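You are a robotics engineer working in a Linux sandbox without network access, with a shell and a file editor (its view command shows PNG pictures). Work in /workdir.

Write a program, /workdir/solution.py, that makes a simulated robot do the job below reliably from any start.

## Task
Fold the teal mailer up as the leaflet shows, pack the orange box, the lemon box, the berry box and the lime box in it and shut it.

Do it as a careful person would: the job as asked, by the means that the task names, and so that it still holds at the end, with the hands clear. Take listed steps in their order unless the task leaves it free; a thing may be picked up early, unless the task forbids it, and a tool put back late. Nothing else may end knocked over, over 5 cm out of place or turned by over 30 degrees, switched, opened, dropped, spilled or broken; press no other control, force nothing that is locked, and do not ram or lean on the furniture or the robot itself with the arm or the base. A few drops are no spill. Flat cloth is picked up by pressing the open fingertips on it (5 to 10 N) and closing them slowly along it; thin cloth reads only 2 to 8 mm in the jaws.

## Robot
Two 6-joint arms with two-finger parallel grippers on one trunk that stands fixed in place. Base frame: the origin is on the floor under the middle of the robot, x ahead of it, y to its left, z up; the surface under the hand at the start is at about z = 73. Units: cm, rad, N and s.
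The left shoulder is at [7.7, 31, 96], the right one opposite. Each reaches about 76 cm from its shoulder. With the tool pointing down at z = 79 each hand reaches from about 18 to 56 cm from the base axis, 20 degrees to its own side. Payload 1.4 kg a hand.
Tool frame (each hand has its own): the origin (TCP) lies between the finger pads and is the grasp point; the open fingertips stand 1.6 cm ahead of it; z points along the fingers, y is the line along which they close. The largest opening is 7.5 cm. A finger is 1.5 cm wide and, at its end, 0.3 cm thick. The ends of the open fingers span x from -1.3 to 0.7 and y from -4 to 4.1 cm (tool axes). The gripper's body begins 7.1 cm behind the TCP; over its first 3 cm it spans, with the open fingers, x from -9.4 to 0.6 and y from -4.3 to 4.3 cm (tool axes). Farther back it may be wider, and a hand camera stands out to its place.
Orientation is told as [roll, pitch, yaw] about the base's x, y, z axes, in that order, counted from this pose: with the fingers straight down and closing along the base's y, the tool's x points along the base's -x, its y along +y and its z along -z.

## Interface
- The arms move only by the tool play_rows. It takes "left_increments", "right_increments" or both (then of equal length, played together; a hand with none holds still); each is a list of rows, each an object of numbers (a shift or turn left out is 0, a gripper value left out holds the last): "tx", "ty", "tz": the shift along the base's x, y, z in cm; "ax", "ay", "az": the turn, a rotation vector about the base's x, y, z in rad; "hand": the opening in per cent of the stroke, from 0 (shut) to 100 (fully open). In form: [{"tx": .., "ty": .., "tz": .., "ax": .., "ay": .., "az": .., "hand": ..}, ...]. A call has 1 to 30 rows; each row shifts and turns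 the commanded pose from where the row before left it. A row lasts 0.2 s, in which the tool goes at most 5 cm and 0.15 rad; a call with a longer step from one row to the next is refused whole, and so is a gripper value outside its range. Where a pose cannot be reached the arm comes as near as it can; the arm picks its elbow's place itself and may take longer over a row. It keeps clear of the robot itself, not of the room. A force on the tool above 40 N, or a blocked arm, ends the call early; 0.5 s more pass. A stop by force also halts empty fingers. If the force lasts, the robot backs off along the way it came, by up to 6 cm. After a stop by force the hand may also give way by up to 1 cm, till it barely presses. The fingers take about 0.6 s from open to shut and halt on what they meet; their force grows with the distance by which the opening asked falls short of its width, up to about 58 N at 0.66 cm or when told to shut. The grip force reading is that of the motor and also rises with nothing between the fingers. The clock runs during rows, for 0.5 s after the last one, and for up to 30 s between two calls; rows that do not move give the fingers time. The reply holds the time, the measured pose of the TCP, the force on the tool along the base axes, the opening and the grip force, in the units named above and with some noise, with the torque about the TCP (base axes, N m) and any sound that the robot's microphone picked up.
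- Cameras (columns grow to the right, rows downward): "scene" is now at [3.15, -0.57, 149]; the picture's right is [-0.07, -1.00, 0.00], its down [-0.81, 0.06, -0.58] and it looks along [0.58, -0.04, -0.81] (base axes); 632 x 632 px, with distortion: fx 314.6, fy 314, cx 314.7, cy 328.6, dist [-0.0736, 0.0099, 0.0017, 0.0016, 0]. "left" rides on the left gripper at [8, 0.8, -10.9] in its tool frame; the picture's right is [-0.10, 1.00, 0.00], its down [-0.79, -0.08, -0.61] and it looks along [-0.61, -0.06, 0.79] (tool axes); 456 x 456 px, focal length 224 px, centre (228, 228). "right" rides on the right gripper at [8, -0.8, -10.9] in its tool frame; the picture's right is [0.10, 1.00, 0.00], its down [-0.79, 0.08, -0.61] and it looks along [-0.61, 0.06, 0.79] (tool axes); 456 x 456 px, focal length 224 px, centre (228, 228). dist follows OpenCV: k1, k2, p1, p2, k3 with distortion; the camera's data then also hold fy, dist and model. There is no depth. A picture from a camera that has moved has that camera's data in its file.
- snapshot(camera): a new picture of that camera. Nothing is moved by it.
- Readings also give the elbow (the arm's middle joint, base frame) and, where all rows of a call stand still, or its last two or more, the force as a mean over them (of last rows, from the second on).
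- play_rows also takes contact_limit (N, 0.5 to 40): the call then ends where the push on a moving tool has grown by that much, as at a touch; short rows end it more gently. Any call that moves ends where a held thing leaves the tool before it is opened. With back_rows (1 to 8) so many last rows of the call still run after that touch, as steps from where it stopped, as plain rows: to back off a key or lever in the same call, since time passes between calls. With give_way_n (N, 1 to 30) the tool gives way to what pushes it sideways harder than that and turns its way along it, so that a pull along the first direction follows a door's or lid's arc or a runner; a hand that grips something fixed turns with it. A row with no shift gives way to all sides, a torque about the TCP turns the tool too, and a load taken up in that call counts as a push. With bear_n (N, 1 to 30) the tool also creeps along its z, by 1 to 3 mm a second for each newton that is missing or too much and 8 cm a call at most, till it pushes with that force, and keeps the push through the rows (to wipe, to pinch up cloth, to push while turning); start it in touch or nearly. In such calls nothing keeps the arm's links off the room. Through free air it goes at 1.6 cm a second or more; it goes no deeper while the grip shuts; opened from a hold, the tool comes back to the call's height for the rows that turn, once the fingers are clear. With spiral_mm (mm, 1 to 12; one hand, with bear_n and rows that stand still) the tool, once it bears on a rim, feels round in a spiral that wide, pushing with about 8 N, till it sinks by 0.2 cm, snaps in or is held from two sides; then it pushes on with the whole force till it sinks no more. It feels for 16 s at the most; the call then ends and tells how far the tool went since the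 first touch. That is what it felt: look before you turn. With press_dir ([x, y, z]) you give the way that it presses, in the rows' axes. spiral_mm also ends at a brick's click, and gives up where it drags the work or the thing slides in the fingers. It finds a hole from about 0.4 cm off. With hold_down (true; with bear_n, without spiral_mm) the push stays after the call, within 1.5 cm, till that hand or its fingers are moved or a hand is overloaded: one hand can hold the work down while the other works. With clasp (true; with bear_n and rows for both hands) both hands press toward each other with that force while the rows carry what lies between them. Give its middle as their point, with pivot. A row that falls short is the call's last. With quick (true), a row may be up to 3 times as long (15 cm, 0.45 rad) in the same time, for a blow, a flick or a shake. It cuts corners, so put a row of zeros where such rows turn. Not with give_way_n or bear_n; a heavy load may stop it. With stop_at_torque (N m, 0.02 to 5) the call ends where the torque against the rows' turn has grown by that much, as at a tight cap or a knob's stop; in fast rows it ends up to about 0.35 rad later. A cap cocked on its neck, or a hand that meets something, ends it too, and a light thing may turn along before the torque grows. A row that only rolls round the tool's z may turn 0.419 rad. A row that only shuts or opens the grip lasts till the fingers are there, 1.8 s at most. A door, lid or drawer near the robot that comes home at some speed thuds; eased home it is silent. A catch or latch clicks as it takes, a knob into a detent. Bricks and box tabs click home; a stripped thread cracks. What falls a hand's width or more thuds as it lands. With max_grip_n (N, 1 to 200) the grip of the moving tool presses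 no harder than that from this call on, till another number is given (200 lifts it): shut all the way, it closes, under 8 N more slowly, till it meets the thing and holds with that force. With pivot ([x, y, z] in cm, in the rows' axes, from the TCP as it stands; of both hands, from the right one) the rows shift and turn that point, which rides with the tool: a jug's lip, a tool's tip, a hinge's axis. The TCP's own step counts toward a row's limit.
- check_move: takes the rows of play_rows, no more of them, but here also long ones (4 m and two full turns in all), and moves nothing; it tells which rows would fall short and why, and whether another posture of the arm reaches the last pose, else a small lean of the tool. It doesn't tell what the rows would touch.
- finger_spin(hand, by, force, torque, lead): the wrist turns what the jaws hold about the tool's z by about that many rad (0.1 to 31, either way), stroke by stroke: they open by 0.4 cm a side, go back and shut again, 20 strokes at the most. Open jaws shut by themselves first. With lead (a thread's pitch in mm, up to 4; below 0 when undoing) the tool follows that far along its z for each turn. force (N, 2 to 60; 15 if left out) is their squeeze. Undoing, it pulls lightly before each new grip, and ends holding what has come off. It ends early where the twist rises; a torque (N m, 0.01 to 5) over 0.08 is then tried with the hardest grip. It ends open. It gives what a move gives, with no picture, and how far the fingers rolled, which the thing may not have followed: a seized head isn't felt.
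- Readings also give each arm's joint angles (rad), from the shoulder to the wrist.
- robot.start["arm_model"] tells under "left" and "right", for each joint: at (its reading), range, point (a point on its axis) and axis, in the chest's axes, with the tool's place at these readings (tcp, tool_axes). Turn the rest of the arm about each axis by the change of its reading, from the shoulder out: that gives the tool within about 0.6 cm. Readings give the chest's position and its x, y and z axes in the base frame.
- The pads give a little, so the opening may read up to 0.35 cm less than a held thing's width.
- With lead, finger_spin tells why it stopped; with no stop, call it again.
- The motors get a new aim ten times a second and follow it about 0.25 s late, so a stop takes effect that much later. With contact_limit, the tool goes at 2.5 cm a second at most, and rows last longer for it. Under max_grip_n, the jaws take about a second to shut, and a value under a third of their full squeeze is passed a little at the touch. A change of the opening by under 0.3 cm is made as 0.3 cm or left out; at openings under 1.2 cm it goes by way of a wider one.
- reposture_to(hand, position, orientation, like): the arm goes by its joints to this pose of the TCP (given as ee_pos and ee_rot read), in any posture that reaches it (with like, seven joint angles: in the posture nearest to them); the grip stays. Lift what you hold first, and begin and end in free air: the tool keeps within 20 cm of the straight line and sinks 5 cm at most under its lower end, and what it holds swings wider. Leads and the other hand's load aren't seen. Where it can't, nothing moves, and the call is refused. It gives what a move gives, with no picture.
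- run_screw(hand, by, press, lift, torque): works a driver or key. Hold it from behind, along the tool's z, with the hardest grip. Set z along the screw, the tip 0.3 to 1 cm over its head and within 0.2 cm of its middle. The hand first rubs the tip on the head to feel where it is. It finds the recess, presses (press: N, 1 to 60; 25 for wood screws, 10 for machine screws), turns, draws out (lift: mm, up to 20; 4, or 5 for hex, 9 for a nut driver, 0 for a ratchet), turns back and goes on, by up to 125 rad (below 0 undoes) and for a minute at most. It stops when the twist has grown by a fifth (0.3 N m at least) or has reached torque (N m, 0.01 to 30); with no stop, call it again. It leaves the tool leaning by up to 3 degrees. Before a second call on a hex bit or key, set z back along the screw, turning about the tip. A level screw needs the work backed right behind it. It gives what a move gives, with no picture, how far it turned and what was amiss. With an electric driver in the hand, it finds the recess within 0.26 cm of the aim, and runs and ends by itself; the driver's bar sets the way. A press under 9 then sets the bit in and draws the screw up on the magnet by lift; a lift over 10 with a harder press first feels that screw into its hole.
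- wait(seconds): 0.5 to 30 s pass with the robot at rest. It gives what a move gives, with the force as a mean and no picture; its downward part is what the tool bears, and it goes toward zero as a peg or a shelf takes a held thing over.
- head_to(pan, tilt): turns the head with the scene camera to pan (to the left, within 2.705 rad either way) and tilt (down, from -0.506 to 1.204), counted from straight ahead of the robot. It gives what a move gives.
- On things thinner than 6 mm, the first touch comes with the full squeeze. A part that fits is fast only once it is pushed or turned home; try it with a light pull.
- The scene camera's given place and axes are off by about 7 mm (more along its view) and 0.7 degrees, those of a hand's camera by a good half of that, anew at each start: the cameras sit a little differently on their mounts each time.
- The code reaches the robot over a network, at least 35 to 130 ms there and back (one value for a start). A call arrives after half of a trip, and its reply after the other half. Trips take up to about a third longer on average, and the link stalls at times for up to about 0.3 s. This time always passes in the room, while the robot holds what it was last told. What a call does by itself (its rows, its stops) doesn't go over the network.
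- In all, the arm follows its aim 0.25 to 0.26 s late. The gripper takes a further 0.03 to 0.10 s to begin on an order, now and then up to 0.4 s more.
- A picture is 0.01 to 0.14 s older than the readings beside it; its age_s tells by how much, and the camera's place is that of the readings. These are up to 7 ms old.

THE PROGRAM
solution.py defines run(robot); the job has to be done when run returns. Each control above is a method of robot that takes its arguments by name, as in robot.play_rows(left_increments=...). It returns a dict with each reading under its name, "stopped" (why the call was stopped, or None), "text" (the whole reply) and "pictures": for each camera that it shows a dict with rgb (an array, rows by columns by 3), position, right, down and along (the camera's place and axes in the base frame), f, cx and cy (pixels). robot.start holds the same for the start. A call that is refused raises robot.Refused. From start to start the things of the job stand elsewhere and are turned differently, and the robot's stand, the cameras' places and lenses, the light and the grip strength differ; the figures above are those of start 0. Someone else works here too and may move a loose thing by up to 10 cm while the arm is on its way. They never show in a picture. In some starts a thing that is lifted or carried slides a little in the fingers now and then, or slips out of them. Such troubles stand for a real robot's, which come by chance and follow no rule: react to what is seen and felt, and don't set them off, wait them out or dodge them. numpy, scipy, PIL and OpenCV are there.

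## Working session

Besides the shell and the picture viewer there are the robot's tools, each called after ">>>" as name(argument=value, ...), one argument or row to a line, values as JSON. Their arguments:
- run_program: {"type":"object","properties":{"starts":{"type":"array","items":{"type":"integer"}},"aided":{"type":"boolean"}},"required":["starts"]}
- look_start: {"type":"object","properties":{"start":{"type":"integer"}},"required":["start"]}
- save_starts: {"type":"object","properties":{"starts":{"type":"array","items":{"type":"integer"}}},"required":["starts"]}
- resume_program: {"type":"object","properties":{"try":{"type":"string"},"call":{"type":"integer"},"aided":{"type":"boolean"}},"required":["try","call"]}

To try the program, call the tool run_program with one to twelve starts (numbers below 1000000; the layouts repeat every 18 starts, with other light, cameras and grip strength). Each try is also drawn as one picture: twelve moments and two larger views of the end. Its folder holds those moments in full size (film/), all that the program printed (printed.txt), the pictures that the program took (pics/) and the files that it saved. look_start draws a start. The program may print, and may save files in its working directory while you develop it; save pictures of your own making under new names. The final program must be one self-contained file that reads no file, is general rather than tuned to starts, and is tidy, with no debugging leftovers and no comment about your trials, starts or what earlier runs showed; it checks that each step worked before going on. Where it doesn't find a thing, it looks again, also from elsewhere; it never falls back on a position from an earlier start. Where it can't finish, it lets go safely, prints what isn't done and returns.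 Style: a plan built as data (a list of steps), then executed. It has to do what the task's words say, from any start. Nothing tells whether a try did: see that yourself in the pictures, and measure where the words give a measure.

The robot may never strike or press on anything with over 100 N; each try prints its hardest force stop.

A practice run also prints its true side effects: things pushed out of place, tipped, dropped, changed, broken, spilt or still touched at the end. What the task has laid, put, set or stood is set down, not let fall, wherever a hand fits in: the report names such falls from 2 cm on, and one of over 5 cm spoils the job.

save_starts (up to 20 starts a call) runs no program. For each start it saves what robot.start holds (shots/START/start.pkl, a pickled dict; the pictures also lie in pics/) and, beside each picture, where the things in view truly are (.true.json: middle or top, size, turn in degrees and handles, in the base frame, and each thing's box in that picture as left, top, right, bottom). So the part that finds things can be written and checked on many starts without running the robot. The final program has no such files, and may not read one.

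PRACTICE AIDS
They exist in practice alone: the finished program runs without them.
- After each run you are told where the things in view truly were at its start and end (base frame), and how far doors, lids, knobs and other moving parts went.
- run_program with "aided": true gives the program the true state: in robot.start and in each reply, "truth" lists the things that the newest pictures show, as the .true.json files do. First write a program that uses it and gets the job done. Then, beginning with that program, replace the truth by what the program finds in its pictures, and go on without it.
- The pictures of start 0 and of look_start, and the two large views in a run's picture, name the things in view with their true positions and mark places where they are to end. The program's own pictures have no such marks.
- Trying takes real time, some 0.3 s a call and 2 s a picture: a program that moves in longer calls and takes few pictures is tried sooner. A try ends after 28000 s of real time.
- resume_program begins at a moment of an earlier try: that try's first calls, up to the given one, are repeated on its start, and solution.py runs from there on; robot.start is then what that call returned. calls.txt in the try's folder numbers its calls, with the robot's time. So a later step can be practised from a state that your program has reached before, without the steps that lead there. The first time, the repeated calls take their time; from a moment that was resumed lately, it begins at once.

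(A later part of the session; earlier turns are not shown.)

View /workdir/runs/129_start19/film.png

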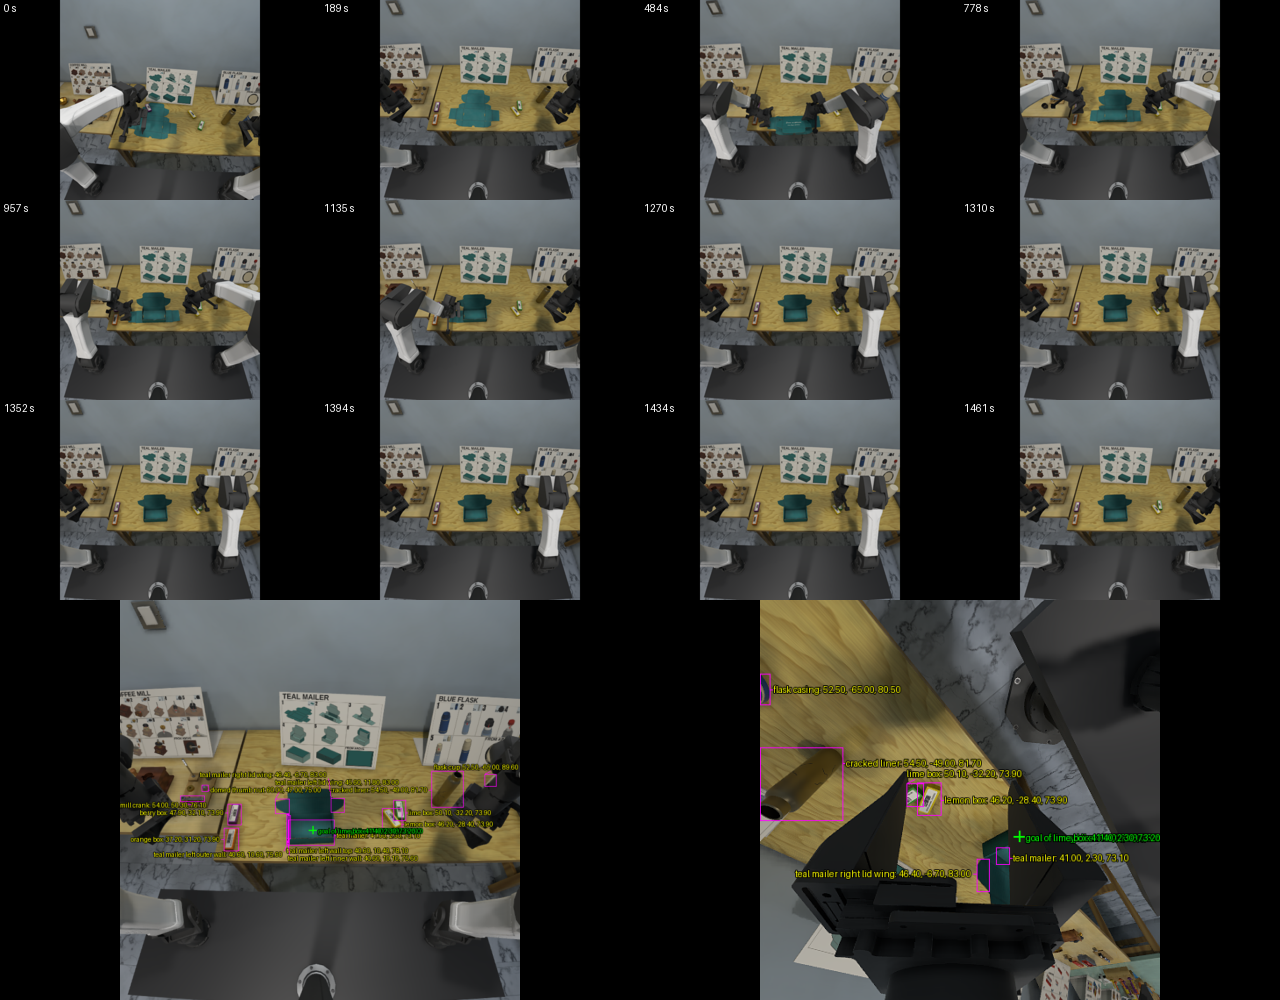

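```bash
cd /workdir; wc -l src/*.py; cat src/a_geom.py src/c_robot.py
```

```text
   195 src/a_geom.py
   162 src/b_vision.py
   149 src/b_wstate.py
   144 src/b_xboxes.py
   347 src/c_robot.py
    53 src/d_cal.py
    85 src/d_watch.py
   486 src/e_job.py
   224 src/f_pack.py
   128 src/g_plan.py
  1973 total
import copy
import itertools
import re
from collections import namedtuple
from contextlib import contextmanager, suppress

import cv2
import numpy as np
from scipy.ndimage import map_coordinates
from scipy.optimize import least_squares
from scipy.signal import find_peaks
from scipy.spatial import cKDTree
from scipy.spatial.transform import Rotation

SIDES = {"left": -1, "right": 1}        # sign of each hand's side along the mailer's length
TABLE_Z = 73.0
UP = np.array([0.0, 0.0, 1.0])


class Trouble(Exception):
    """A step could not be done."""


# ---------------------------------------------------------------- geometry

def turn(vector):
    return cv2.Rodrigues(np.asarray(vector, float))[0]


def turn_vector(matrix):
    return Rotation.from_matrix(matrix).as_rotvec()


def about(axis, degrees):
    return turn(np.asarray(axis, float) * np.radians(degrees))


def unit(vector):
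    vector = np.asarray(vector, float)
    return vector / np.linalg.norm(vector, axis=-1, keepdims=True)


def wrap(degrees, period=360.0):
    return (degrees + period / 2) % period - period / 2


FINGERS_DOWN = np.diag([-1.0, 1.0, -1.0])


def read_rotation(angles):
    return Rotation.from_euler("xyz", angles).as_matrix() @ FINGERS_DOWN


# ---------------------------------------------------------------- the mailer
# Flat coordinates (cm): u along the floor's length, v toward the lid, w out of the inner face.

CARD = 0.16
WALL = 5.0              # height of the walls
HALF_V = 4.89           # creases of the front and back wall
EAR_U = 8.05            # creases of the ears
SIDE_U = 8.28           # creases of the outer side walls
LID_U = 7.46            # creases of the lid's wings
LID = 9.58              # depth of the lid


def _panels():
    """name: (parent, point on the crease, crease axis, outline), parents first."""
    def both(half):
        return half + [(-u, v) for u, v in reversed(half)]

    notch = [(1.1 * np.cos(a), -9.9 + 1.05 * np.sin(a)) for a in np.radians([70, 35, 0])]
    panels = {
        "floor": (None, (0, 0), (1, 0), both([(SIDE_U, -HALF_V), (SIDE_U, HALF_V)])),
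        "front": ("floor", (0, -HALF_V), (-1, 0), both(notch + [(EAR_U, -9.9), (EAR_U, -HALF_V)])),
        "back": ("floor", (0, HALF_V), (1, 0), both([(EAR_U, HALF_V), (EAR_U, 9.89)])),
        "lid": ("back", (0, 9.89), (1, 0), both([(LID_U, 9.89), (LID_U, 19.47)])),
        "tuck": ("lid", (0, 19.47), (1, 0),
                 both([(7.0, 19.47), (7.0, 22.0), (6.75, 22.95), (6.0, 23.7), (5.0, 23.95)])),
    }
    ear = [(EAR_U, 5.08), (12.15, 5.08), (12.5, 5.45), (12.5, 8.05), (10.2, 9.6), (EAR_U, 9.72)]
    right = {
        "front ear": ("front", EAR_U, [(u, -v) for u, v in reversed(ear)]),
        "back ear": ("back", EAR_U, ear),
        "outer": ("floor", SIDE_U, [(SIDE_U, -4.9), (13.29, -4.9), (13.29, 4.9), (SIDE_U, 4.9)]),
        "rim": ("{} outer", 13.29, [(13.29, -4.65), (13.76, -4.65), (13.76, 4.65), (13.29, 4.65)]),
        "inner": ("{} rim", 13.76, [(13.76, -4.62), (18.58, -4.32), (18.58, 4.32), (13.76, 4.62)]),
        "wing": ("lid", LID_U, [(LID_U, 10.0), (8.7, 10.5), (9.7, 11.3), (10.7, 12.5),
                                (11.58, 14.1), (11.58, 17.6), (LID_U, 19.0)]),
    }
    for side, s in SIDES.items():
        for name, (parent, crease, outline) in right.items():
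            outline = [(s * u, v) for u, v in outline][::s]
            panels[f"{side} {name}"] = (parent.format(side), (s * crease, 0), (0, -s), outline)
    return {name: (parent, np.r_[point, 0.0], np.r_[axis, 0.0], np.c_[outline, np.zeros(len(outline))])
            for name, (parent, point, axis, outline) in panels.items()}


PANELS = _panels()
PLACE = ("x", "y", "yaw")


class Mailer:
    """Where the mailer lies (x, y, yaw) and how far each crease is folded, all angles in degrees."""

    def __init__(self, values):
        self.values = {name: 0.0 for name in PANELS if name != "floor"} | values

    def __getitem__(self, key):
        return self.values[key]

    def but(self, changes):
        return Mailer(self.values | changes)

    def moved(self, keys, steps):
        return self.but({key: self[key] + step for key, step in zip(keys, steps)})

    @property
    def axes(self):
        return about(UP, self["yaw"])

    @property
    def origin(self):
        return np.array([self["x"], self["y"], TABLE_Z])

    def place(self, point):
        """From the mailer's axes (u, v, height over the table) to the base frame."""
        return np.asarray(point, float) @ self.axes.T + self.origin

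    def local(self, point):
        return (np.asarray(point, float) - self.origin) @ self.axes

    def frames(self):
        """For each panel, the rotation and shift that take its flat coordinates to the base frame."""
        frames = {"floor": (self.axes, self.origin + UP * CARD / 2)}
        for name, (parent, point, axis, _) in PANELS.items():
            if parent:
                rot, shift = frames[parent]
                fold = about(axis, self[name])
                frames[name] = (rot @ fold, shift + rot @ (point - fold @ point))
        return frames

    def outlines(self):
        return {name: PANELS[name][3] @ rot.T + shift for name, (rot, shift) in self.frames().items()}


# ---------------------------------------------------------------- arm kinematics

JOINTS = [0, 1, 3, 4, 5, 6]


class Chain:
    """The six joints of one arm."""

    def __init__(self, start, side):
        model = start["arm_model"][side]
        chest = np.array(start["chest position"], float)
        self.zero = np.array(model["at"])[JOINTS]
        self.limits = np.array(model["range"])[JOINTS]
        self.points = np.array(model["point"])[JOINTS] + chest
        self.axes = unit(np.array(model["axis"])[JOINTS])
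        self.tcp = np.array(model["tcp"]) + chest
        self.tool = Rotation.from_matrix(np.array(model["tool_axes"]).T).as_matrix()

    def adjusted(self, offsets, shift, tilt):
        """This chain with offsets in its joints, and with its shoulder shifted and tilted."""
        chain, rot, shoulder = copy.copy(self), turn(np.r_[tilt, 0.0]), self.points[0]
        chain.zero, chain.axes, chain.tool = self.zero - offsets, self.axes @ rot.T, rot @ self.tool
        chain.points, chain.tcp = ((p - shoulder) @ rot.T + shoulder + shift for p in (self.points, self.tcp))
        return chain

    def links(self, q):
        """The TCP, the tool's axes, and a point and the direction of each joint's axis."""
        rot, shift, points, axes = np.eye(3), np.zeros(3), [], []
        for point, axis, angle in zip(self.points, self.axes, q - self.zero):
            points.append(rot @ point + shift)
            axes.append(rot @ axis)
            step = turn(axis * angle)
            shift = shift + rot @ (point - step @ point)
            rot = rot @ step
        return rot @ self.tcp + shift, rot @ self.tool, np.array(points), np.array(axes)

    def pose(self, q):
        return self.links(q)[:2]

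    def solve(self, position, rotation, q, lever=20.0):
        """Joint angles near q for a pose, and by how much (cm) they miss it."""
        for _ in range(60):
            tcp, tool, points, axes = self.links(q)
            miss = np.r_[position - tcp, lever * cv2.Rodrigues(rotation @ tool.T)[0].ravel()]
            if np.linalg.norm(miss) < 0.005:
                break
            jac = np.vstack([np.cross(axes, tcp - points).T, lever * axes.T])
            step = np.linalg.solve(jac.T @ jac + 0.5 * np.eye(6), jac.T @ miss)
            q = q + step * min(1.0, 0.4 / np.abs(step).max())
        return q, np.linalg.norm(miss)


# ---------------------------------------------------------------- the arms

TIP = np.array([0.0, 0.0, 1.6])                 # end of the shut fingers, tool frame
STROKE = 7.5
STIFFNESS = np.array([80.0, 70.0, 80.0, 10.0, 10.0, 10.0])              # N m / rad
FRICTION = np.array([0.004, 0.014, 0.0125, 0.009, 0.007, 0.0065])       # rad that a joint trails by
BACKLASH = np.array([0.0025, 0.001, 0.001, 0.001, 0.0017, 0.0015])      # rad that a link trails its motor by
SAG = np.array([0.0, -0.005, 0.003, 0.003, 0.0, 0.0])
BODY_LIMITS = (([0.0, 0.0, -21.6], 23.0), ([10.0, 0.0, -12.5], 18.5))   # wrist and camera: least x
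LEAST_ELBOW = 0.35                                                      # rad; a straighter arm is too soft
LANDING = 1.0                                                           # height from which fingers sink slowly
MIDDLE = np.array([0.6, 0.6, 1.6, 0.9, 1.57, 0.0])                      # a posture to start searches from


class Pose:
    """Where the fingertip is to be, the tool's axes, and the force (N) and torque (N cm) it is to exert there.

    pace is the way (cm) per row on the straight line to this pose; with None the joints swing straight there.
    """

    def __init__(self, tip, axes, force=(0, 0, 0), opening=None, pace=2.0):
        self.tip, self.axes, self.opening, self.pace = np.array(tip, float), axes, opening, pace
        self.force = np.r_[force, np.zeros(6 - len(force))]

    def shifted(self, shift, force=(0, 0, 0), opening=None, pace=2.0):
        return Pose(self.tip + shift, self.axes, force, opening, pace)

    @property
    def room(self):
        """How much nearer to the robot's chest the wrist and the camera may come."""
        return min((self.tip + self.axes @ point)[0] - least for point, least in BODY_LIMITS)

    def backed(self, way):
        """This pose drawn back along the fingers, as far as the robot's chest allows."""
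        shift = -way * self.axes[:, 2]
        shift[0] = max(shift[0], min(-self.room, 0))
        return self.shifted(shift, opening=self.opening)

    def swung(self):
        return self.shifted(0, opening=self.opening, pace=None)

    def toward(self, other, share):
        axes = turn(share * turn_vector(other.axes @ self.axes.T)) @ self.axes
        return Pose(self.tip + share * (other.tip - self.tip), axes,
                    self.force + share * (other.force - self.force), other.opening)

    def rows_to(self, other, pace):
        """How many rows the way to another pose takes."""
        angle = np.linalg.norm(turn_vector(other.axes @ self.axes.T))
        return max(np.linalg.norm(other.tip - self.tip) / pace, angle / min(0.13, 0.04 + 0.045 * pace),
                   np.linalg.norm(other.force[:3] - self.force[:3]) / 8)


class Arm:
    """One arm: its calibration, its readings and what it was last told."""

    def __init__(self, start, side):
        self.side, self.chain = side, Chain(start, side)
        self.true, self.mount, self.limits = self.chain, np.zeros(6), self.chain.limits.copy()
        self.limits[2, 0] = LEAST_ELBOW
        self.read(start)
        self.rest_here()
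        self.aim, self.aim_known = self.told, True

    def read(self, reply):
        self.joints = np.array(reply[f"{self.side}_joint angles"], float)[JOINTS]
        self.opening = reply[f"{self.side}_opening"]
        self.told = (np.array(reply[f"{self.side}_ee_pos"], float), read_rotation(reply[f"{self.side}_ee_rot"]))

    def rest_here(self):
        """Give up the arm's goal for its present place."""
        self.wanted, self.lead, self.trim = self.joints.copy(), np.zeros(6), np.zeros(6)
        self.force = np.zeros(6)

    def pose_at(self, joints):
        tcp, axes = self.true.pose(joints)
        return Pose(tcp + axes @ TIP, axes)

    @property
    def pose(self):
        return self.pose_at(self.joints)

    @property
    def goal(self):
        return self.pose_at(self.wanted).shifted(0, self.force)

    def solve(self, pose, near=None, margin=0.03):
        """The joint readings for a pose, or None where it is out of reach."""
        q, miss = self.true.solve(pose.tip - pose.axes @ TIP, pose.axes, MIDDLE if near is None else near)
        low, high = self.limits.T
        return q if miss < 0.05 and (q > low + margin).all() and (q < high - margin).all() else None

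    def reaches(self, poses, margin=0.1):
        return all(pose.room > 0 and self.solve(pose, margin=margin) is not None for pose in poses)

    def easy_axes(self, points):
        """The most upright axes, the camera toward the shoulder, in which the fingertip gets to all the points."""
        away = np.mean(points, 0) - self.chain.points[0]
        yaw = np.degrees(np.arctan2(-away[1], -away[0]))
        for pitch in (0, 10, 20, 30, 38, 45, 52):
            axes = tool_axes(yaw, pitch)
            if self.reaches((Pose(point, axes) for point in points), 0.2):
                break
        return axes

    def tip_jacobian(self, joints):
        tcp, tool, points, axes = self.true.links(joints)
        return np.c_[np.cross(axes, tcp + tool @ TIP - points), axes].T

    @property
    def bend(self):
        """By how much the joints give way to the force that the arm is to exert."""
        return self.tip_jacobian(self.wanted).T @ self.force / 100 / STIFFNESS

    def shares(self, first, last):
        """How far each row goes along a straight way; rows are short where the fingers come down on the table."""
        count = 1 + int(first.rows_to(last, last.pace))
        high, low = (pose.tip[2] - TABLE_Z - abs(pose.axes[2, 1]) * self.opening / 2 for pose in (first, last))
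        if low > LANDING or high - low < 0.45 * count:
            return np.arange(1, count + 1) / count
        split = max(high - LANDING, 0) / (high - low)
        return np.r_[np.linspace(0, split, 1 + int(np.ceil(split * count)))[1:],
                     np.linspace(split, 1, 2 + int((1 - split) * (high - low) / 0.4))[1:]]

    def track(self, poses):
        """(joints, force, opening) for each row of the way through the poses."""
        rows, last, joints = [], self.goal, self.wanted
        for pose in poses:
            if pose.pace is None:
                first, joints = joints, self.reach(pose)
                way = [self.pose_at(first + k / 8 * (joints - first)) for k in range(9)]
                count = 1 + int(8 * max(a.rows_to(b, 4.0) for a, b in zip(way, way[1:])))
                rows += [(first + k / count * (joints - first), pose.force, pose.opening) for k in range(1, count + 1)]
            else:
                for share in self.shares(last, pose):
                    between = last.toward(pose, share)
                    joints = self.reach(between, joints)
                    rows.append((joints, between.force, between.opening))
            last = pose
        return rows

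    def reach(self, pose, near=None):
        """The joint readings for a pose; at the end of a joint's range the hand leans a little instead."""
        def misses(joints):
            reached = self.pose_at(joints)
            return np.r_[reached.tip - pose.tip, 2 * turn_vector(reached.axes @ pose.axes.T)]

        joints = self.solve(pose, near)
        if joints is None:
            low, high = self.limits.T + [[0.03], [-0.03]]
            guess, _ = self.true.solve(pose.tip - pose.axes @ TIP, pose.axes, MIDDLE if near is None else near)
            joints = least_squares(misses, np.clip(guess, low, high), bounds=(low, high), max_nfev=12).x
            if np.linalg.norm(misses(joints)) > 0.45:
                raise Trouble(f"the {self.side} hand cannot reach {pose.tip.round(1)}")
        return joints

    def advance(self, joints, force):
        """Move the aim so that the joints come to these angles against friction and a force; gives the step."""
        self.lead = np.clip(self.lead + 3 * (joints - self.wanted), -FRICTION, FRICTION)
        self.wanted, self.force = joints, force
        low, high = self.chain.limits.T
        aim = self.chain.pose(np.clip(joints + self.lead + self.trim + self.bend - SAG, low + 0.01, high - 0.01))
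        return self.aim_at(aim)

    def guess_aim(self):
        """Where the robot aims after a stop: at the arm's place, less what a push has sprung back by since."""
        sprung = 0.55 * np.clip(self.bend, -FRICTION, FRICTION)
        self.aim, self.aim_known = self.chain.pose(self.joints + sprung), False

    def aim_at(self, aim):
        step = np.r_[aim[0] - self.aim[0], turn_vector(aim[1] @ self.aim[1].T)]
        self.aim = aim
        return step


def increments(step, parts, opening=None):
    """The rows that make a step (shift and turn) in equal parts."""
    row = dict(zip(("tx", "ty", "tz", "ax", "ay", "az"), map(float, step / parts)))
    return [row if opening is None else row | {"hand": float(np.clip(100 * opening / STROKE, 0, 100))}] * parts


def row_at(rows, share):
    """The row of (joints, force, opening) at a share of the way through a track."""
    place = max(share * len(rows) - 1, 0)
    (joints, force, _), after = rows[int(place)], rows[min(int(np.ceil(place)), len(rows) - 1)]
    return joints + place % 1 * (after[0] - joints), force + place % 1 * (after[1] - force), after[2]


class Rig:
    """The robot: moves the calibrated arms and takes pictures."""

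    def __init__(self, robot):
        self.robot = robot
        self.arms = {side: Arm(robot.start, side) for side in SIDES}
        self.errors = np.zeros(40)          # of the scene camera and of both arms, as calibrated
        self.reply, self.clicks = robot.start, 0

    def take(self, reply):
        self.reply = reply
        self.clicks += "click" in str(reply.get("heard"))
        for arm in self.arms.values():
            arm.read(reply)

    def play(self, tracks, holding=False, **options):
        """Play rows of (joints, force, opening), for one arm or for both at once."""
        count = max(len(rows) for rows in tracks.values())
        waiting = [{side: row_at(rows, (k + 1) / count) for side, rows in tracks.items()} for k in range(count)]
        while waiting:
            played, done = {side: [] for side in tracks}, []
            for number, rows in enumerate(waiting):
                if len(done) > 24:
                    break
                steps = {side: self.arms[side].advance(*row[:2]) for side, row in rows.items()}
                parts = 1 + int(max(max(np.linalg.norm(s[:3]) / 4.9, np.linalg.norm(s[3:]) / 0.148)
                                    for s in steps.values()))
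                done += [number + 1] * parts
                for side, step in steps.items():
                    played[side] += increments(step, parts, rows[side][2])
            self.take(self.robot.play_rows(**{f"{side}_increments": rows for side, rows in played.items()}, **options))
            stop = self.reply["stopped"]
            if stop:
                self.recover(tracks)
                if holding or "left the tool" not in stop:
                    for side in tracks:
                        self.arms[side].rest_here()
                    raise Trouble(f"a move was cut short: {stop}")
                waiting = waiting[done[int(re.search(r"row (\d+)", stop).group(1)) - 1] - 1:]
            elif "out of reach" in self.reply["text"]:
                raise Trouble("a pose was out of reach")
            else:
                waiting = waiting[done[-1]:]

    def recover(self, moving):
        """A stop leaves both arms aiming at where they are: have one that stood still take up its push again."""
        for arm in self.arms.values():
            arm.guess_aim()
        for side, arm in self.arms.items():
            if side not in moving and arm.force.any():
                self.play({side: [(arm.wanted, arm.force * share, None) for share in (0.5, 1)]})

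    def move(self, side, *poses, **options):
        self.move_both({side: poses}, **options)

    def wait(self, seconds):
        self.take(self.robot.wait(seconds=seconds))

    def move_both(self, paths, **options):
        for side, poses in paths.items():
            if poses[0].pace is None:
                self.arms[side].trim = np.zeros(6)
        self.play({side: self.arms[side].track(poses) for side, poses in paths.items()}, **options)

    def move_together(self, stages):
        """Move hands through lists of poses, stage by stage, so that they begin and end each stage at once."""
        for paths in zip(*stages.values()):
            self.move_both(dict(zip(stages, paths)))

    def settle(self, *sides, within=0.12, tries=3):
        """Take out what the free hands still miss their goals by."""
        for _ in range(tries):
            arms = [self.arms[side] for side in sides]
            arms = [arm for arm in arms if np.linalg.norm(arm.pose.tip - arm.goal.tip) > within]
            if not arms:
                return
            for arm in arms:
                miss = arm.wanted - arm.joints
                moving = np.abs(miss) > 0.0015
                arm.trim = np.clip(np.where(moving, arm.trim + miss * 0.8, arm.trim), -2 * FRICTION, 2 * FRICTION)
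                arm.lead = np.where(moving & (miss * arm.lead < 0), 0.6 * FRICTION * np.sign(miss), arm.lead)
            self.play({arm.side: [(arm.wanted, arm.force, None)] for arm in arms})

    def follow(self, side, poses):
        """Lead a hand through poses under a load, making up for each miss by force; gives the force added last."""
        extra = np.zeros(3)
        for pose in poses:
            pose.force[:3] += extra
            self.move(side, pose)
            extra = np.clip(extra + 1.3 * (pose.tip - self.arms[side].pose.tip), -3, 3)
        return extra

    def lower(self, side):
        """Let a hand down till it touches something."""
        way = self.arms[side].pose.tip[2] - TABLE_Z - 1.2
        self.take(self.robot.play_rows(**{f"{side}_increments": [{"tz": -way / 12}] * 12}, contact_limit=6))
        self.recover(SIDES)

    def free(self, side):
        """Ease off, open the jaws a little and draw a hand back from wherever it is."""
        arm = self.arms[side]
        rows = increments(arm.aim_at(arm.told), 8, arm.opening + 2) + increments(arm.pose.backed(8).tip - arm.pose.tip + 2 * UP, 5)
        self.take(self.robot.play_rows(**{f"{side}_increments": rows}))
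        arm.rest_here()
        arm.guess_aim()
        if self.reply["stopped"]:
            self.recover([side])

    def aim_anew(self, side):
        """Have the robot take a free hand's place for its aim."""
        arm = self.arms[side]
        arm.rest_here()
        arm.aim, arm.aim_known = arm.told, True
        self.take(self.robot.reposture_to(hand=side, position=list(self.reply[f"{side}_ee_pos"]), like=list(
            self.reply[f"{side}_joint angles"]), orientation=list(self.reply[f"{side}_ee_rot"])))

    def look(self, camera):
        reply = self.robot.snapshot(camera=camera)
        self.clicks += "click" in str(reply.get("heard"))
        view = View(camera, reply["pictures"][camera])
        if camera in self.arms:
            view.ride_on(self.arms[camera])
        self.place_camera(view)
        return view

    def place_camera(self, view):
        """Put a view's camera where the calibration has it."""
        position, axes = view.told
        if view.camera in self.arms:
            arm = self.arms[view.camera]
            tcp, tool = arm.true.pose(view.joints)
            view.position, view.axes = tcp + tool @ (position + arm.mount[:3]), tool @ turn(arm.mount[3:]) @ axes
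        else:
            view.position, view.axes = position + self.errors[:3], turn(self.errors[3:6]) @ axes


def tool_axes(yaw, pitch=0.0, lean=0.0, toward=0.0):
    """Fingers down with the camera on the side `yaw`, that side dipped by `pitch`, then leaned to point `toward`."""
    side = about(UP, toward) @ [1.0, 0.0, 0.0]
    return about(np.cross(side, UP), lean) @ about(UP, yaw) @ about([0, 1, 0], pitch) @ np.diag([1.0, -1.0, -1.0])


class Stance:
    """A way to hold a hand at the mailer. Places and angles are written for the right hand, mirrored for the left."""

    def __init__(self, mailer, side, yaw=0.0, pitch=0.0, lean=0.0, toward=90.0):
        sign, axes = SIDES[side], tool_axes(yaw, pitch, lean, toward)
        self.origin, self.frame = mailer.origin, mailer.axes * [sign, 1, 1]
        self.axes = self.frame @ axes * [1, sign, 1]
        self.corner = 0.55 * np.clip(pitch / 10, -1, 1) * self.axes[:, 0]      # the fingertip's lower corner
        self.across = -self.frame @ axes[:, 1]

    def at(self, point, force=(0, 0, 0), opening=None, pace=2.0, finger=0.0):
        """The pose with the fingertip, or a finger that far along the jaws' line, at a point (u, v, height)."""
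        lever, force = self.corner + finger * self.across, self.frame @ np.asarray(force, float)
        return Pose(self.origin + self.frame @ np.asarray(point, float) - lever, self.axes,
                    np.r_[force, np.cross(lever, force)], opening, pace)
```

```bash
cd /workdir; cat src/b_xboxes.py; cat src/g_plan.py
```

```text
# ---------------------------------------------------------------- the boxes and the table

BOX = np.array([8.2, 3.15, 1.8])
LABEL = np.array([7.3, 2.4])
BOXES = ("orange", "lemon", "berry", "lime")
COLOURS = {"wood": (0, 0), "white": (-0.12, 0.46), "teal": (-0.7, 0.45),       # log of red and blue to green, less the wood's
           "orange": (0.42, -0.5), "lemon": (0.03, -0.7), "berry": (0.42, 0.7), "lime": (-0.42, -0.35)}

Box = namedtuple("Box", "bottom axes")          # middle of the underside; x along its length


def colour_maps(view):
    """For each known colour, how likely each pixel is to show it."""
    logs = np.log(view.smooth + 4)
    chroma = logs[..., ::2] - logs[..., 1:2]
    chroma -= np.median(chroma[(view.yellow > WOOD) & (view.smooth.max(2) < 250)], 0)
    distances = np.array([((chroma - np.float32(colour)) ** 2).sum(2) for colour in COLOURS.values()])
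    weights = np.exp((distances.min(0) - distances) / 0.06)
    return dict(zip(COLOURS, weights / weights.sum(0)))


def rectangle(size, z, count=12):
    """Points along a level rectangle's border."""
    t = np.linspace(-0.5, 0.5, count)
    ends = np.full(count, 0.5)
    points = np.vstack([np.c_[t, ends], np.c_[t, -ends], np.c_[ends, t][1::2], np.c_[-ends, t][1::2]])
    return np.c_[points * size, np.full(len(points), z)]


def box_score(view, maps, name, box, blur):
    """How well a picture shows the box's label and colour at this place: about 1 for a clear view."""
    def share(colour, points):
        return view.sample(maps[colour], view.project(points @ box.axes.T + box.bottom)).mean()

    eye = (view.position - box.bottom) @ box.axes
    label = share("white", rectangle(LABEL - blur, BOX[2])) - share("white", rectangle(LABEL + blur, BOX[2]))
    walls = np.vstack([rectangle(BOX[:2], z) for z in (0.3, 0.9, 1.5)])
    facing = ((np.abs(walls[:, :2]) > BOX[:2] / 2 - 0.01) & (np.sign(walls[:, :2]) * eye[:2] > BOX[:2] / 2)).any(1)
    painted = np.vstack([walls[facing], rectangle((LABEL + BOX[:2]) / 2, BOX[2])])
    return (label + share(name, painted) - share(name, rectangle(BOX[:2] + 3.5, BOX[2] / 2))) / 1.5


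def fit_box(view, maps, name, placed, spans):
    """The best of the boxes placed(x) for parameters x within their spans, and its score."""
    x, pixel = np.zeros(len(spans)), np.linalg.norm(placed(np.zeros(len(spans))).bottom - view.position) / view.focal[0]
    for zoom in (1, 0.5, 0.2, 0.08):
        for k, span in enumerate(spans):
            tries = x + np.outer(np.linspace(-zoom, zoom, 9), span * np.eye(len(spans))[k])
            scores = [box_score(view, maps, name, placed(t), max(0.8 * zoom, 2 * pixel, 0.25)) for t in tries]
            x = tries[np.argmax(scores)]
    return placed(x), max(scores)


def fit_lying(view, maps, name, box, reach):
    return fit_box(view, maps, name, lambda x: Box(box.bottom + box.axes @ [x[1], x[0], 0], about(UP, x[2]) @ box.axes),
                   [reach, reach, 10])


def find_boxes(view):
    """The boxes that a picture shows lying on the table."""
    maps, cell = colour_maps(view), 0.35
    xs, ys = np.arange(15, 85, cell), np.arange(-62, 62, cell)
    flat = {colour: view.from_above(maps[colour], xs, ys, TABLE_Z + BOX[2]) for colour in ("white", *BOXES)}
    grid = np.stack(np.meshgrid(*[np.arange(-20, 21) * cell] * 2, indexing="ij"), -1)
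    best = {name: (0.0, None) for name in BOXES}
    for yaw in range(0, 180, 10):
        beyond = (np.abs(grid @ about(UP, yaw)[:2, :2]) - LABEL / 2).max(2)
        inside, rim, around = (np.float32(zone / zone.sum()) for zone in (
            beyond < -0.1, (beyond > 0) & (beyond < 0.9), (beyond > 1.8) & (beyond < 2.8)))
        label = np.maximum(cv2.filter2D(flat["white"], -1, inside - rim), 0.05)
        for name in BOXES:
            score = label * cv2.filter2D(flat[name], -1, rim - around)
            i, j = np.unravel_index(score.argmax(), score.shape)
            if score[i, j] > best[name][0]:
                best[name] = (score[i, j], Box(np.array([xs[i], ys[j], TABLE_Z]), about(UP, yaw)))
    fits = {name: fit_lying(view, maps, name, box, 0.6) for name, (_, box) in best.items() if box}
    return {name: box for name, (box, score) in fits.items() if score > BOX_SHOWS and not any(
        better > score and np.linalg.norm(other.bottom - box.bottom) < 2.5 for other, better in fits.values())}


def boxes_in(view, mailer):
    """The places along the open mailer of the boxes that lie across its floor, told by their labels."""
    us, vs = np.arange(-8, 8.01, 0.05), np.linspace(-2.3, 2.9, 14)
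    pixels = view.project(mailer.place(np.stack(np.broadcast_arrays(us[:, None], vs, CARD + BOX[2]), -1)))
    white, teal = (np.convolve(profile, np.ones(47) / 47, "same") for profile in (
        np.percentile(view.sample(view.smooth.min(2), pixels), 70, axis=1), view.sample(view.cyan, pixels).mean(1)))
    peaks = find_peaks(white, distance=52)[0]
    return [us[k] for k in peaks if teal[k] < 0.27 and abs(us[k]) < 6.5]


BOX_SHOWS = 0.3
HULL = np.array([(x, side * y, -z) for x, y, z in ((9.8, 2, 12.5), (0.5, 6, 8), (-9.4, 4.5, 8), (-4.4, 4, 17), (-4.4, 4, 23))
                 for side in (-1, 1)])          # outer points of a hand, from its fingertip


class Table:
    """A map of the free table top round the blank, and the places chosen on it to work at."""

    CELL = 0.5
    XS, YS = np.arange(10, 90, CELL), np.arange(-60, 60, CELL)

    def __init__(self, view, mailer, boxes):
        wood = view.from_above(np.float32(view.yellow > WOOD), self.XS, self.YS, TABLE_Z) > 0.5
        light = view.from_above(view.smooth[..., 1], self.XS, self.YS, TABLE_Z)
        seam = cv2.morphologyEx(light, cv2.MORPH_CLOSE, np.ones((1, 7))) > 1.3 * light
        seam = cv2.morphologyEx(np.uint8(seam), cv2.MORPH_OPEN, np.ones((9, 1)))
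        things = self.cover([*mailer.outlines().values(), *map(footprint, boxes.values())], 1.5)
        top = cv2.morphologyEx(np.uint8(wood & (seam == 0) | things), cv2.MORPH_OPEN, np.ones((3, 3)))
        _, parts = cv2.connectedComponents(top, connectivity=4)
        self.top = parts == np.bincount(parts[things]).argmax()
        bare = self.top & ~things
        front = np.percentile(self.XS[bare[:, np.abs(self.YS) < 25].argmax(0)], 25)
        band = (self.XS > front + 3) & (self.XS < front + 30)
        left = np.median(self.YS[::-1][self.top[band, ::-1].argmax(1)])
        self.top &= (self.XS[:, None] >= front) & (self.YS <= left)
        y = np.clip(left - 37, -5, 2)
        ahead = self.top[self.XS > front + 15][:, np.abs(self.YS - y) < 9]
        back = front + 15 + self.CELL * np.percentile(ahead.argmin(0), 20)
        first = np.clip(min(back - 25.5, max(35.5, front + 12.5)), 31, 43)
        self.edges = (front, back, left)
        self.places = {name: Mailer({"x": x, "y": y, "yaw": -90.0})
                       for name, x in (("first", first), ("flat", min(first, 35.5)), ("upright", 41.5))}

    def has_room(self, pose):
        """Whether a hand in this pose keeps away from what stands behind and beside the free top."""
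        points, (_, back, left) = pose.tip + HULL @ pose.axes.T, self.edges
        x, y, _ = points[points[:, 2] < TABLE_Z + 19].T
        free = self.top[tuple(np.minimum(np.searchsorted(cells, at), len(cells) - 1) for cells, at in ((self.XS, x), (self.YS, y)))]
        return bool(((left - 82 < y) & (y < left + 10) & (free | (x < back - 1) | (y > left - 3))).all())

    def cover(self, polygons, margin):
        """The cells within a margin of these polygons."""
        mask = np.zeros((len(self.XS), len(self.YS)), np.uint8)
        for polygon in polygons:
            cells = (np.asarray(polygon)[:, :2] - [self.XS[0], self.YS[0]]) / self.CELL
            cv2.fillPoly(mask, [np.round(cells[:, ::-1]).astype(np.int32)], 1)
        return cv2.distanceTransform(1 - mask, cv2.DIST_L2, 3) * self.CELL <= margin


def footprint(box, margin=(0, 0)):
    corners = np.array([[1, 1, 0], [1, -1, 0], [-1, -1, 0], [-1, 1, 0]]) * np.r_[BOX[:2] / 2 + margin, 0]
    return corners @ box.axes.T + box.bottom


# ---------------------------------------------------------------- the plan

class Job(Packer):
    def let_go(self):
        """Set down what is carried, open the jaws and take the hands away."""
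        rig = self.rig
        if self.carrying and rig.arms[self.carrying].opening > 1:
            rig.lower(self.carrying)
        for side in sorted(SIDES, key=lambda side: side == self.holder):
            if side in self.touching or rig.arms[side].pose.tip[2] < TABLE_Z + 12:
                rig.free(side)
        for side in SIDES:
            rig.aim_anew(side)
        self.touching.clear()
        self.carrying = self.holder = None


# action: a method of Job and its arguments; done: a test of the job and the number of tries made;
# expected: the crease angles that the action should leave, None if it leaves the mailer alone;
# needs: steps that must be done before each try; then: what to look at after each try, besides the mailer.
Step = namedtuple("Step", "title action done expected needs tries then", defaults=(None, (), 4, ()))


def at_least(limits, ease):
    """A test that creases stand at these angles or beyond; it asks a little less after each further try."""
    return lambda job, tried: all(job.mailer[name] >= low - ease * max(tried - 1, 0) for name, low in limits.items())


def survey(count):
    return Step("survey the table", (Job.survey,), lambda job, _: len(job.sightings) >= count)


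def slide(place, slack=1.3):
    return Step("slide the mailer to its place", (Job.slide, place),
                lambda job, tried: offset(job.mailer, job.table.places[place]) < slack + tried / 10, {}, (CLEAR,), 14)


def fold(title, action, limits, expected, needs=(), tries=4, ease=2):
    return Step(title, action, at_least(limits, ease), expected, needs, tries)


CLEAR = Step("move the boxes aside", (Job.park,), lambda job, _: not job.in_the_way(), None, (), 12, (Job.find_boxes,))
ROW = Step("close up the packed boxes", (Job.close_row,), lambda job, tried: tried > 2 or not job.stray(), {}, (), 4, (Job.look_inside,))
WALLS = Step("set the walls upright", (Job.right_walls,), lambda job, tried: job.latched or tried, {"front": 86, "back": 84})


def ears(side, slack=0):
    names = [f"{side} {wall} ear" for wall in ("front", "back")]
    stand = at_least(dict.fromkeys(names, EAR_STANDS - slack), 2)
    return Step(f"fold the {side} ears in", (Job.crease_ears, side),
                lambda job, tried: job.mailer[f"{side} outer"] > 20 or stand(job, tried),
                dict.fromkeys(names, 88) | {"front": 85, "back": 85}, (slide("upright"),))


def side_wall(side):
    inner, rim, outer = (f"{side} {part}" for part in ("inner", "rim", "outer"))
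    lift = Step(f"lift the {side} side's edge", (Job.lift_edge, [side], inner, (13.5 * SIDES[side], -0.3), 90 - 90 * SIDES[side], 5.08, 32, 39),
                lambda job, _: job.mailer[inner] + job.mailer[rim] + 2 * job.mailer[outer] > 11, {inner: 8, rim: 8}, (), 8)
    return Step(f"roll the {side} side over and latch it", (Job.latch_side, side),
                lambda job, _: side in job.latched,
                {outer: 90, rim: 90, inner: 90}, (slide("upright"), ears(side, 8), lift, WALLS), 5)


PLAN = [
    survey(1),
    slide("first"),
    survey(2),
    CLEAR,
    fold("lift the front wall's edge", (Job.lift_edge, ["right"], "front", (3, -HALF_V), -90, 5.0),
         {"front": 15}, {"front": 18}, (slide("first", 2),), 10, 0.5),
    fold("lift the right wing's edge", (Job.lift_edge, ["right", "left"], "right wing", (LID_U, 15.8), 0, 4.12),
         {"right wing": 15}, {"right wing": 18}, (slide("flat", 2),), 10, 0.5),
    fold("raise the back wall", (Job.raise_back,), {"back": 52}, {"back": 85, "lid": 0, "right wing": 18}),
    fold("crease the back wall", (Job.crease_back,), {"back": 81}, {"back": 85, "lid": 0}),
    slide("upright"),
    fold("crease the front wall", (Job.crease_front,), {"front": 82}, {"front": 85}, (slide("upright"),)),
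    ears("right"),
    ears("left"),
    Step("flatten the right wing", (Job.flatten_wing,), lambda job, _: job.mailer["right wing"] < 11, {"right wing": 3, "back": 84},
         (slide("upright"),)),
    side_wall("right"),
    side_wall("left"),
    *(Step(f"pack the {name} box", (Job.pack, name), lambda job, _, name=name: name in job.packed, {},
           (slide("upright"), ROW, CLEAR), 6, (Job.look_inside, Job.find_boxes)) for name in BOXES),
    ROW,
    *(fold(f"fold the {side} wing in", (Job.crease_wing, side), {f"{side} wing": 78}, {f"{side} wing": 87, "lid": 0},
           (slide("upright"),)) for side in SIDES),
    fold("crease the tuck flap", (Job.crease_tuck,), {"tuck": 60}, {"tuck": 72, "lid": -10}, (slide("upright"),)),
    fold("lower the lid", (Job.lower_lid,), {"lid": 28}, {"lid": 35, "left wing": 88, "right wing": 88}, (slide("upright"),)),
    fold("lead the tuck flap in", (Job.tuck_in,), {"lid": 70, "tuck": 75}, {"lid": 91, "tuck": 88}),
    fold("press the lid shut", (Job.press_lid,), {"lid": 87}, {"lid": 91, "tuck": 88}),
]


def carry_out(job, step):
    """Do a step, and what it needs, until it is seen to be done."""
    for attempt in itertools.count():
        if step.done(job, attempt):
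            return
        if attempt == step.tries:
            raise Trouble(f"could not {step.title}")
        for need in step.needs:
            carry_out(job, need)
        action, *arguments = step.action
        more = {}
        try:
            more = action(job, *arguments) or {}
        except (Trouble, job.rig.robot.Refused) as trouble:
            print(f"{step.title}: {trouble}")
            job.let_go()
        if step.expected is not None:
            job.see(step.expected | more)
        for look in step.then:
            look(job)


def run(robot):
    job = Job(robot)
    for number, step in enumerate(PLAN):
        try:
            carry_out(job, step)
        except (Trouble, robot.Refused) as trouble:
            print(f"Stopped: {trouble}. Not done: {'; '.join(step.title for step in PLAN[number:])}.")
            break
    with suppress(Trouble, robot.Refused):
        job.rest(*SIDES)
```

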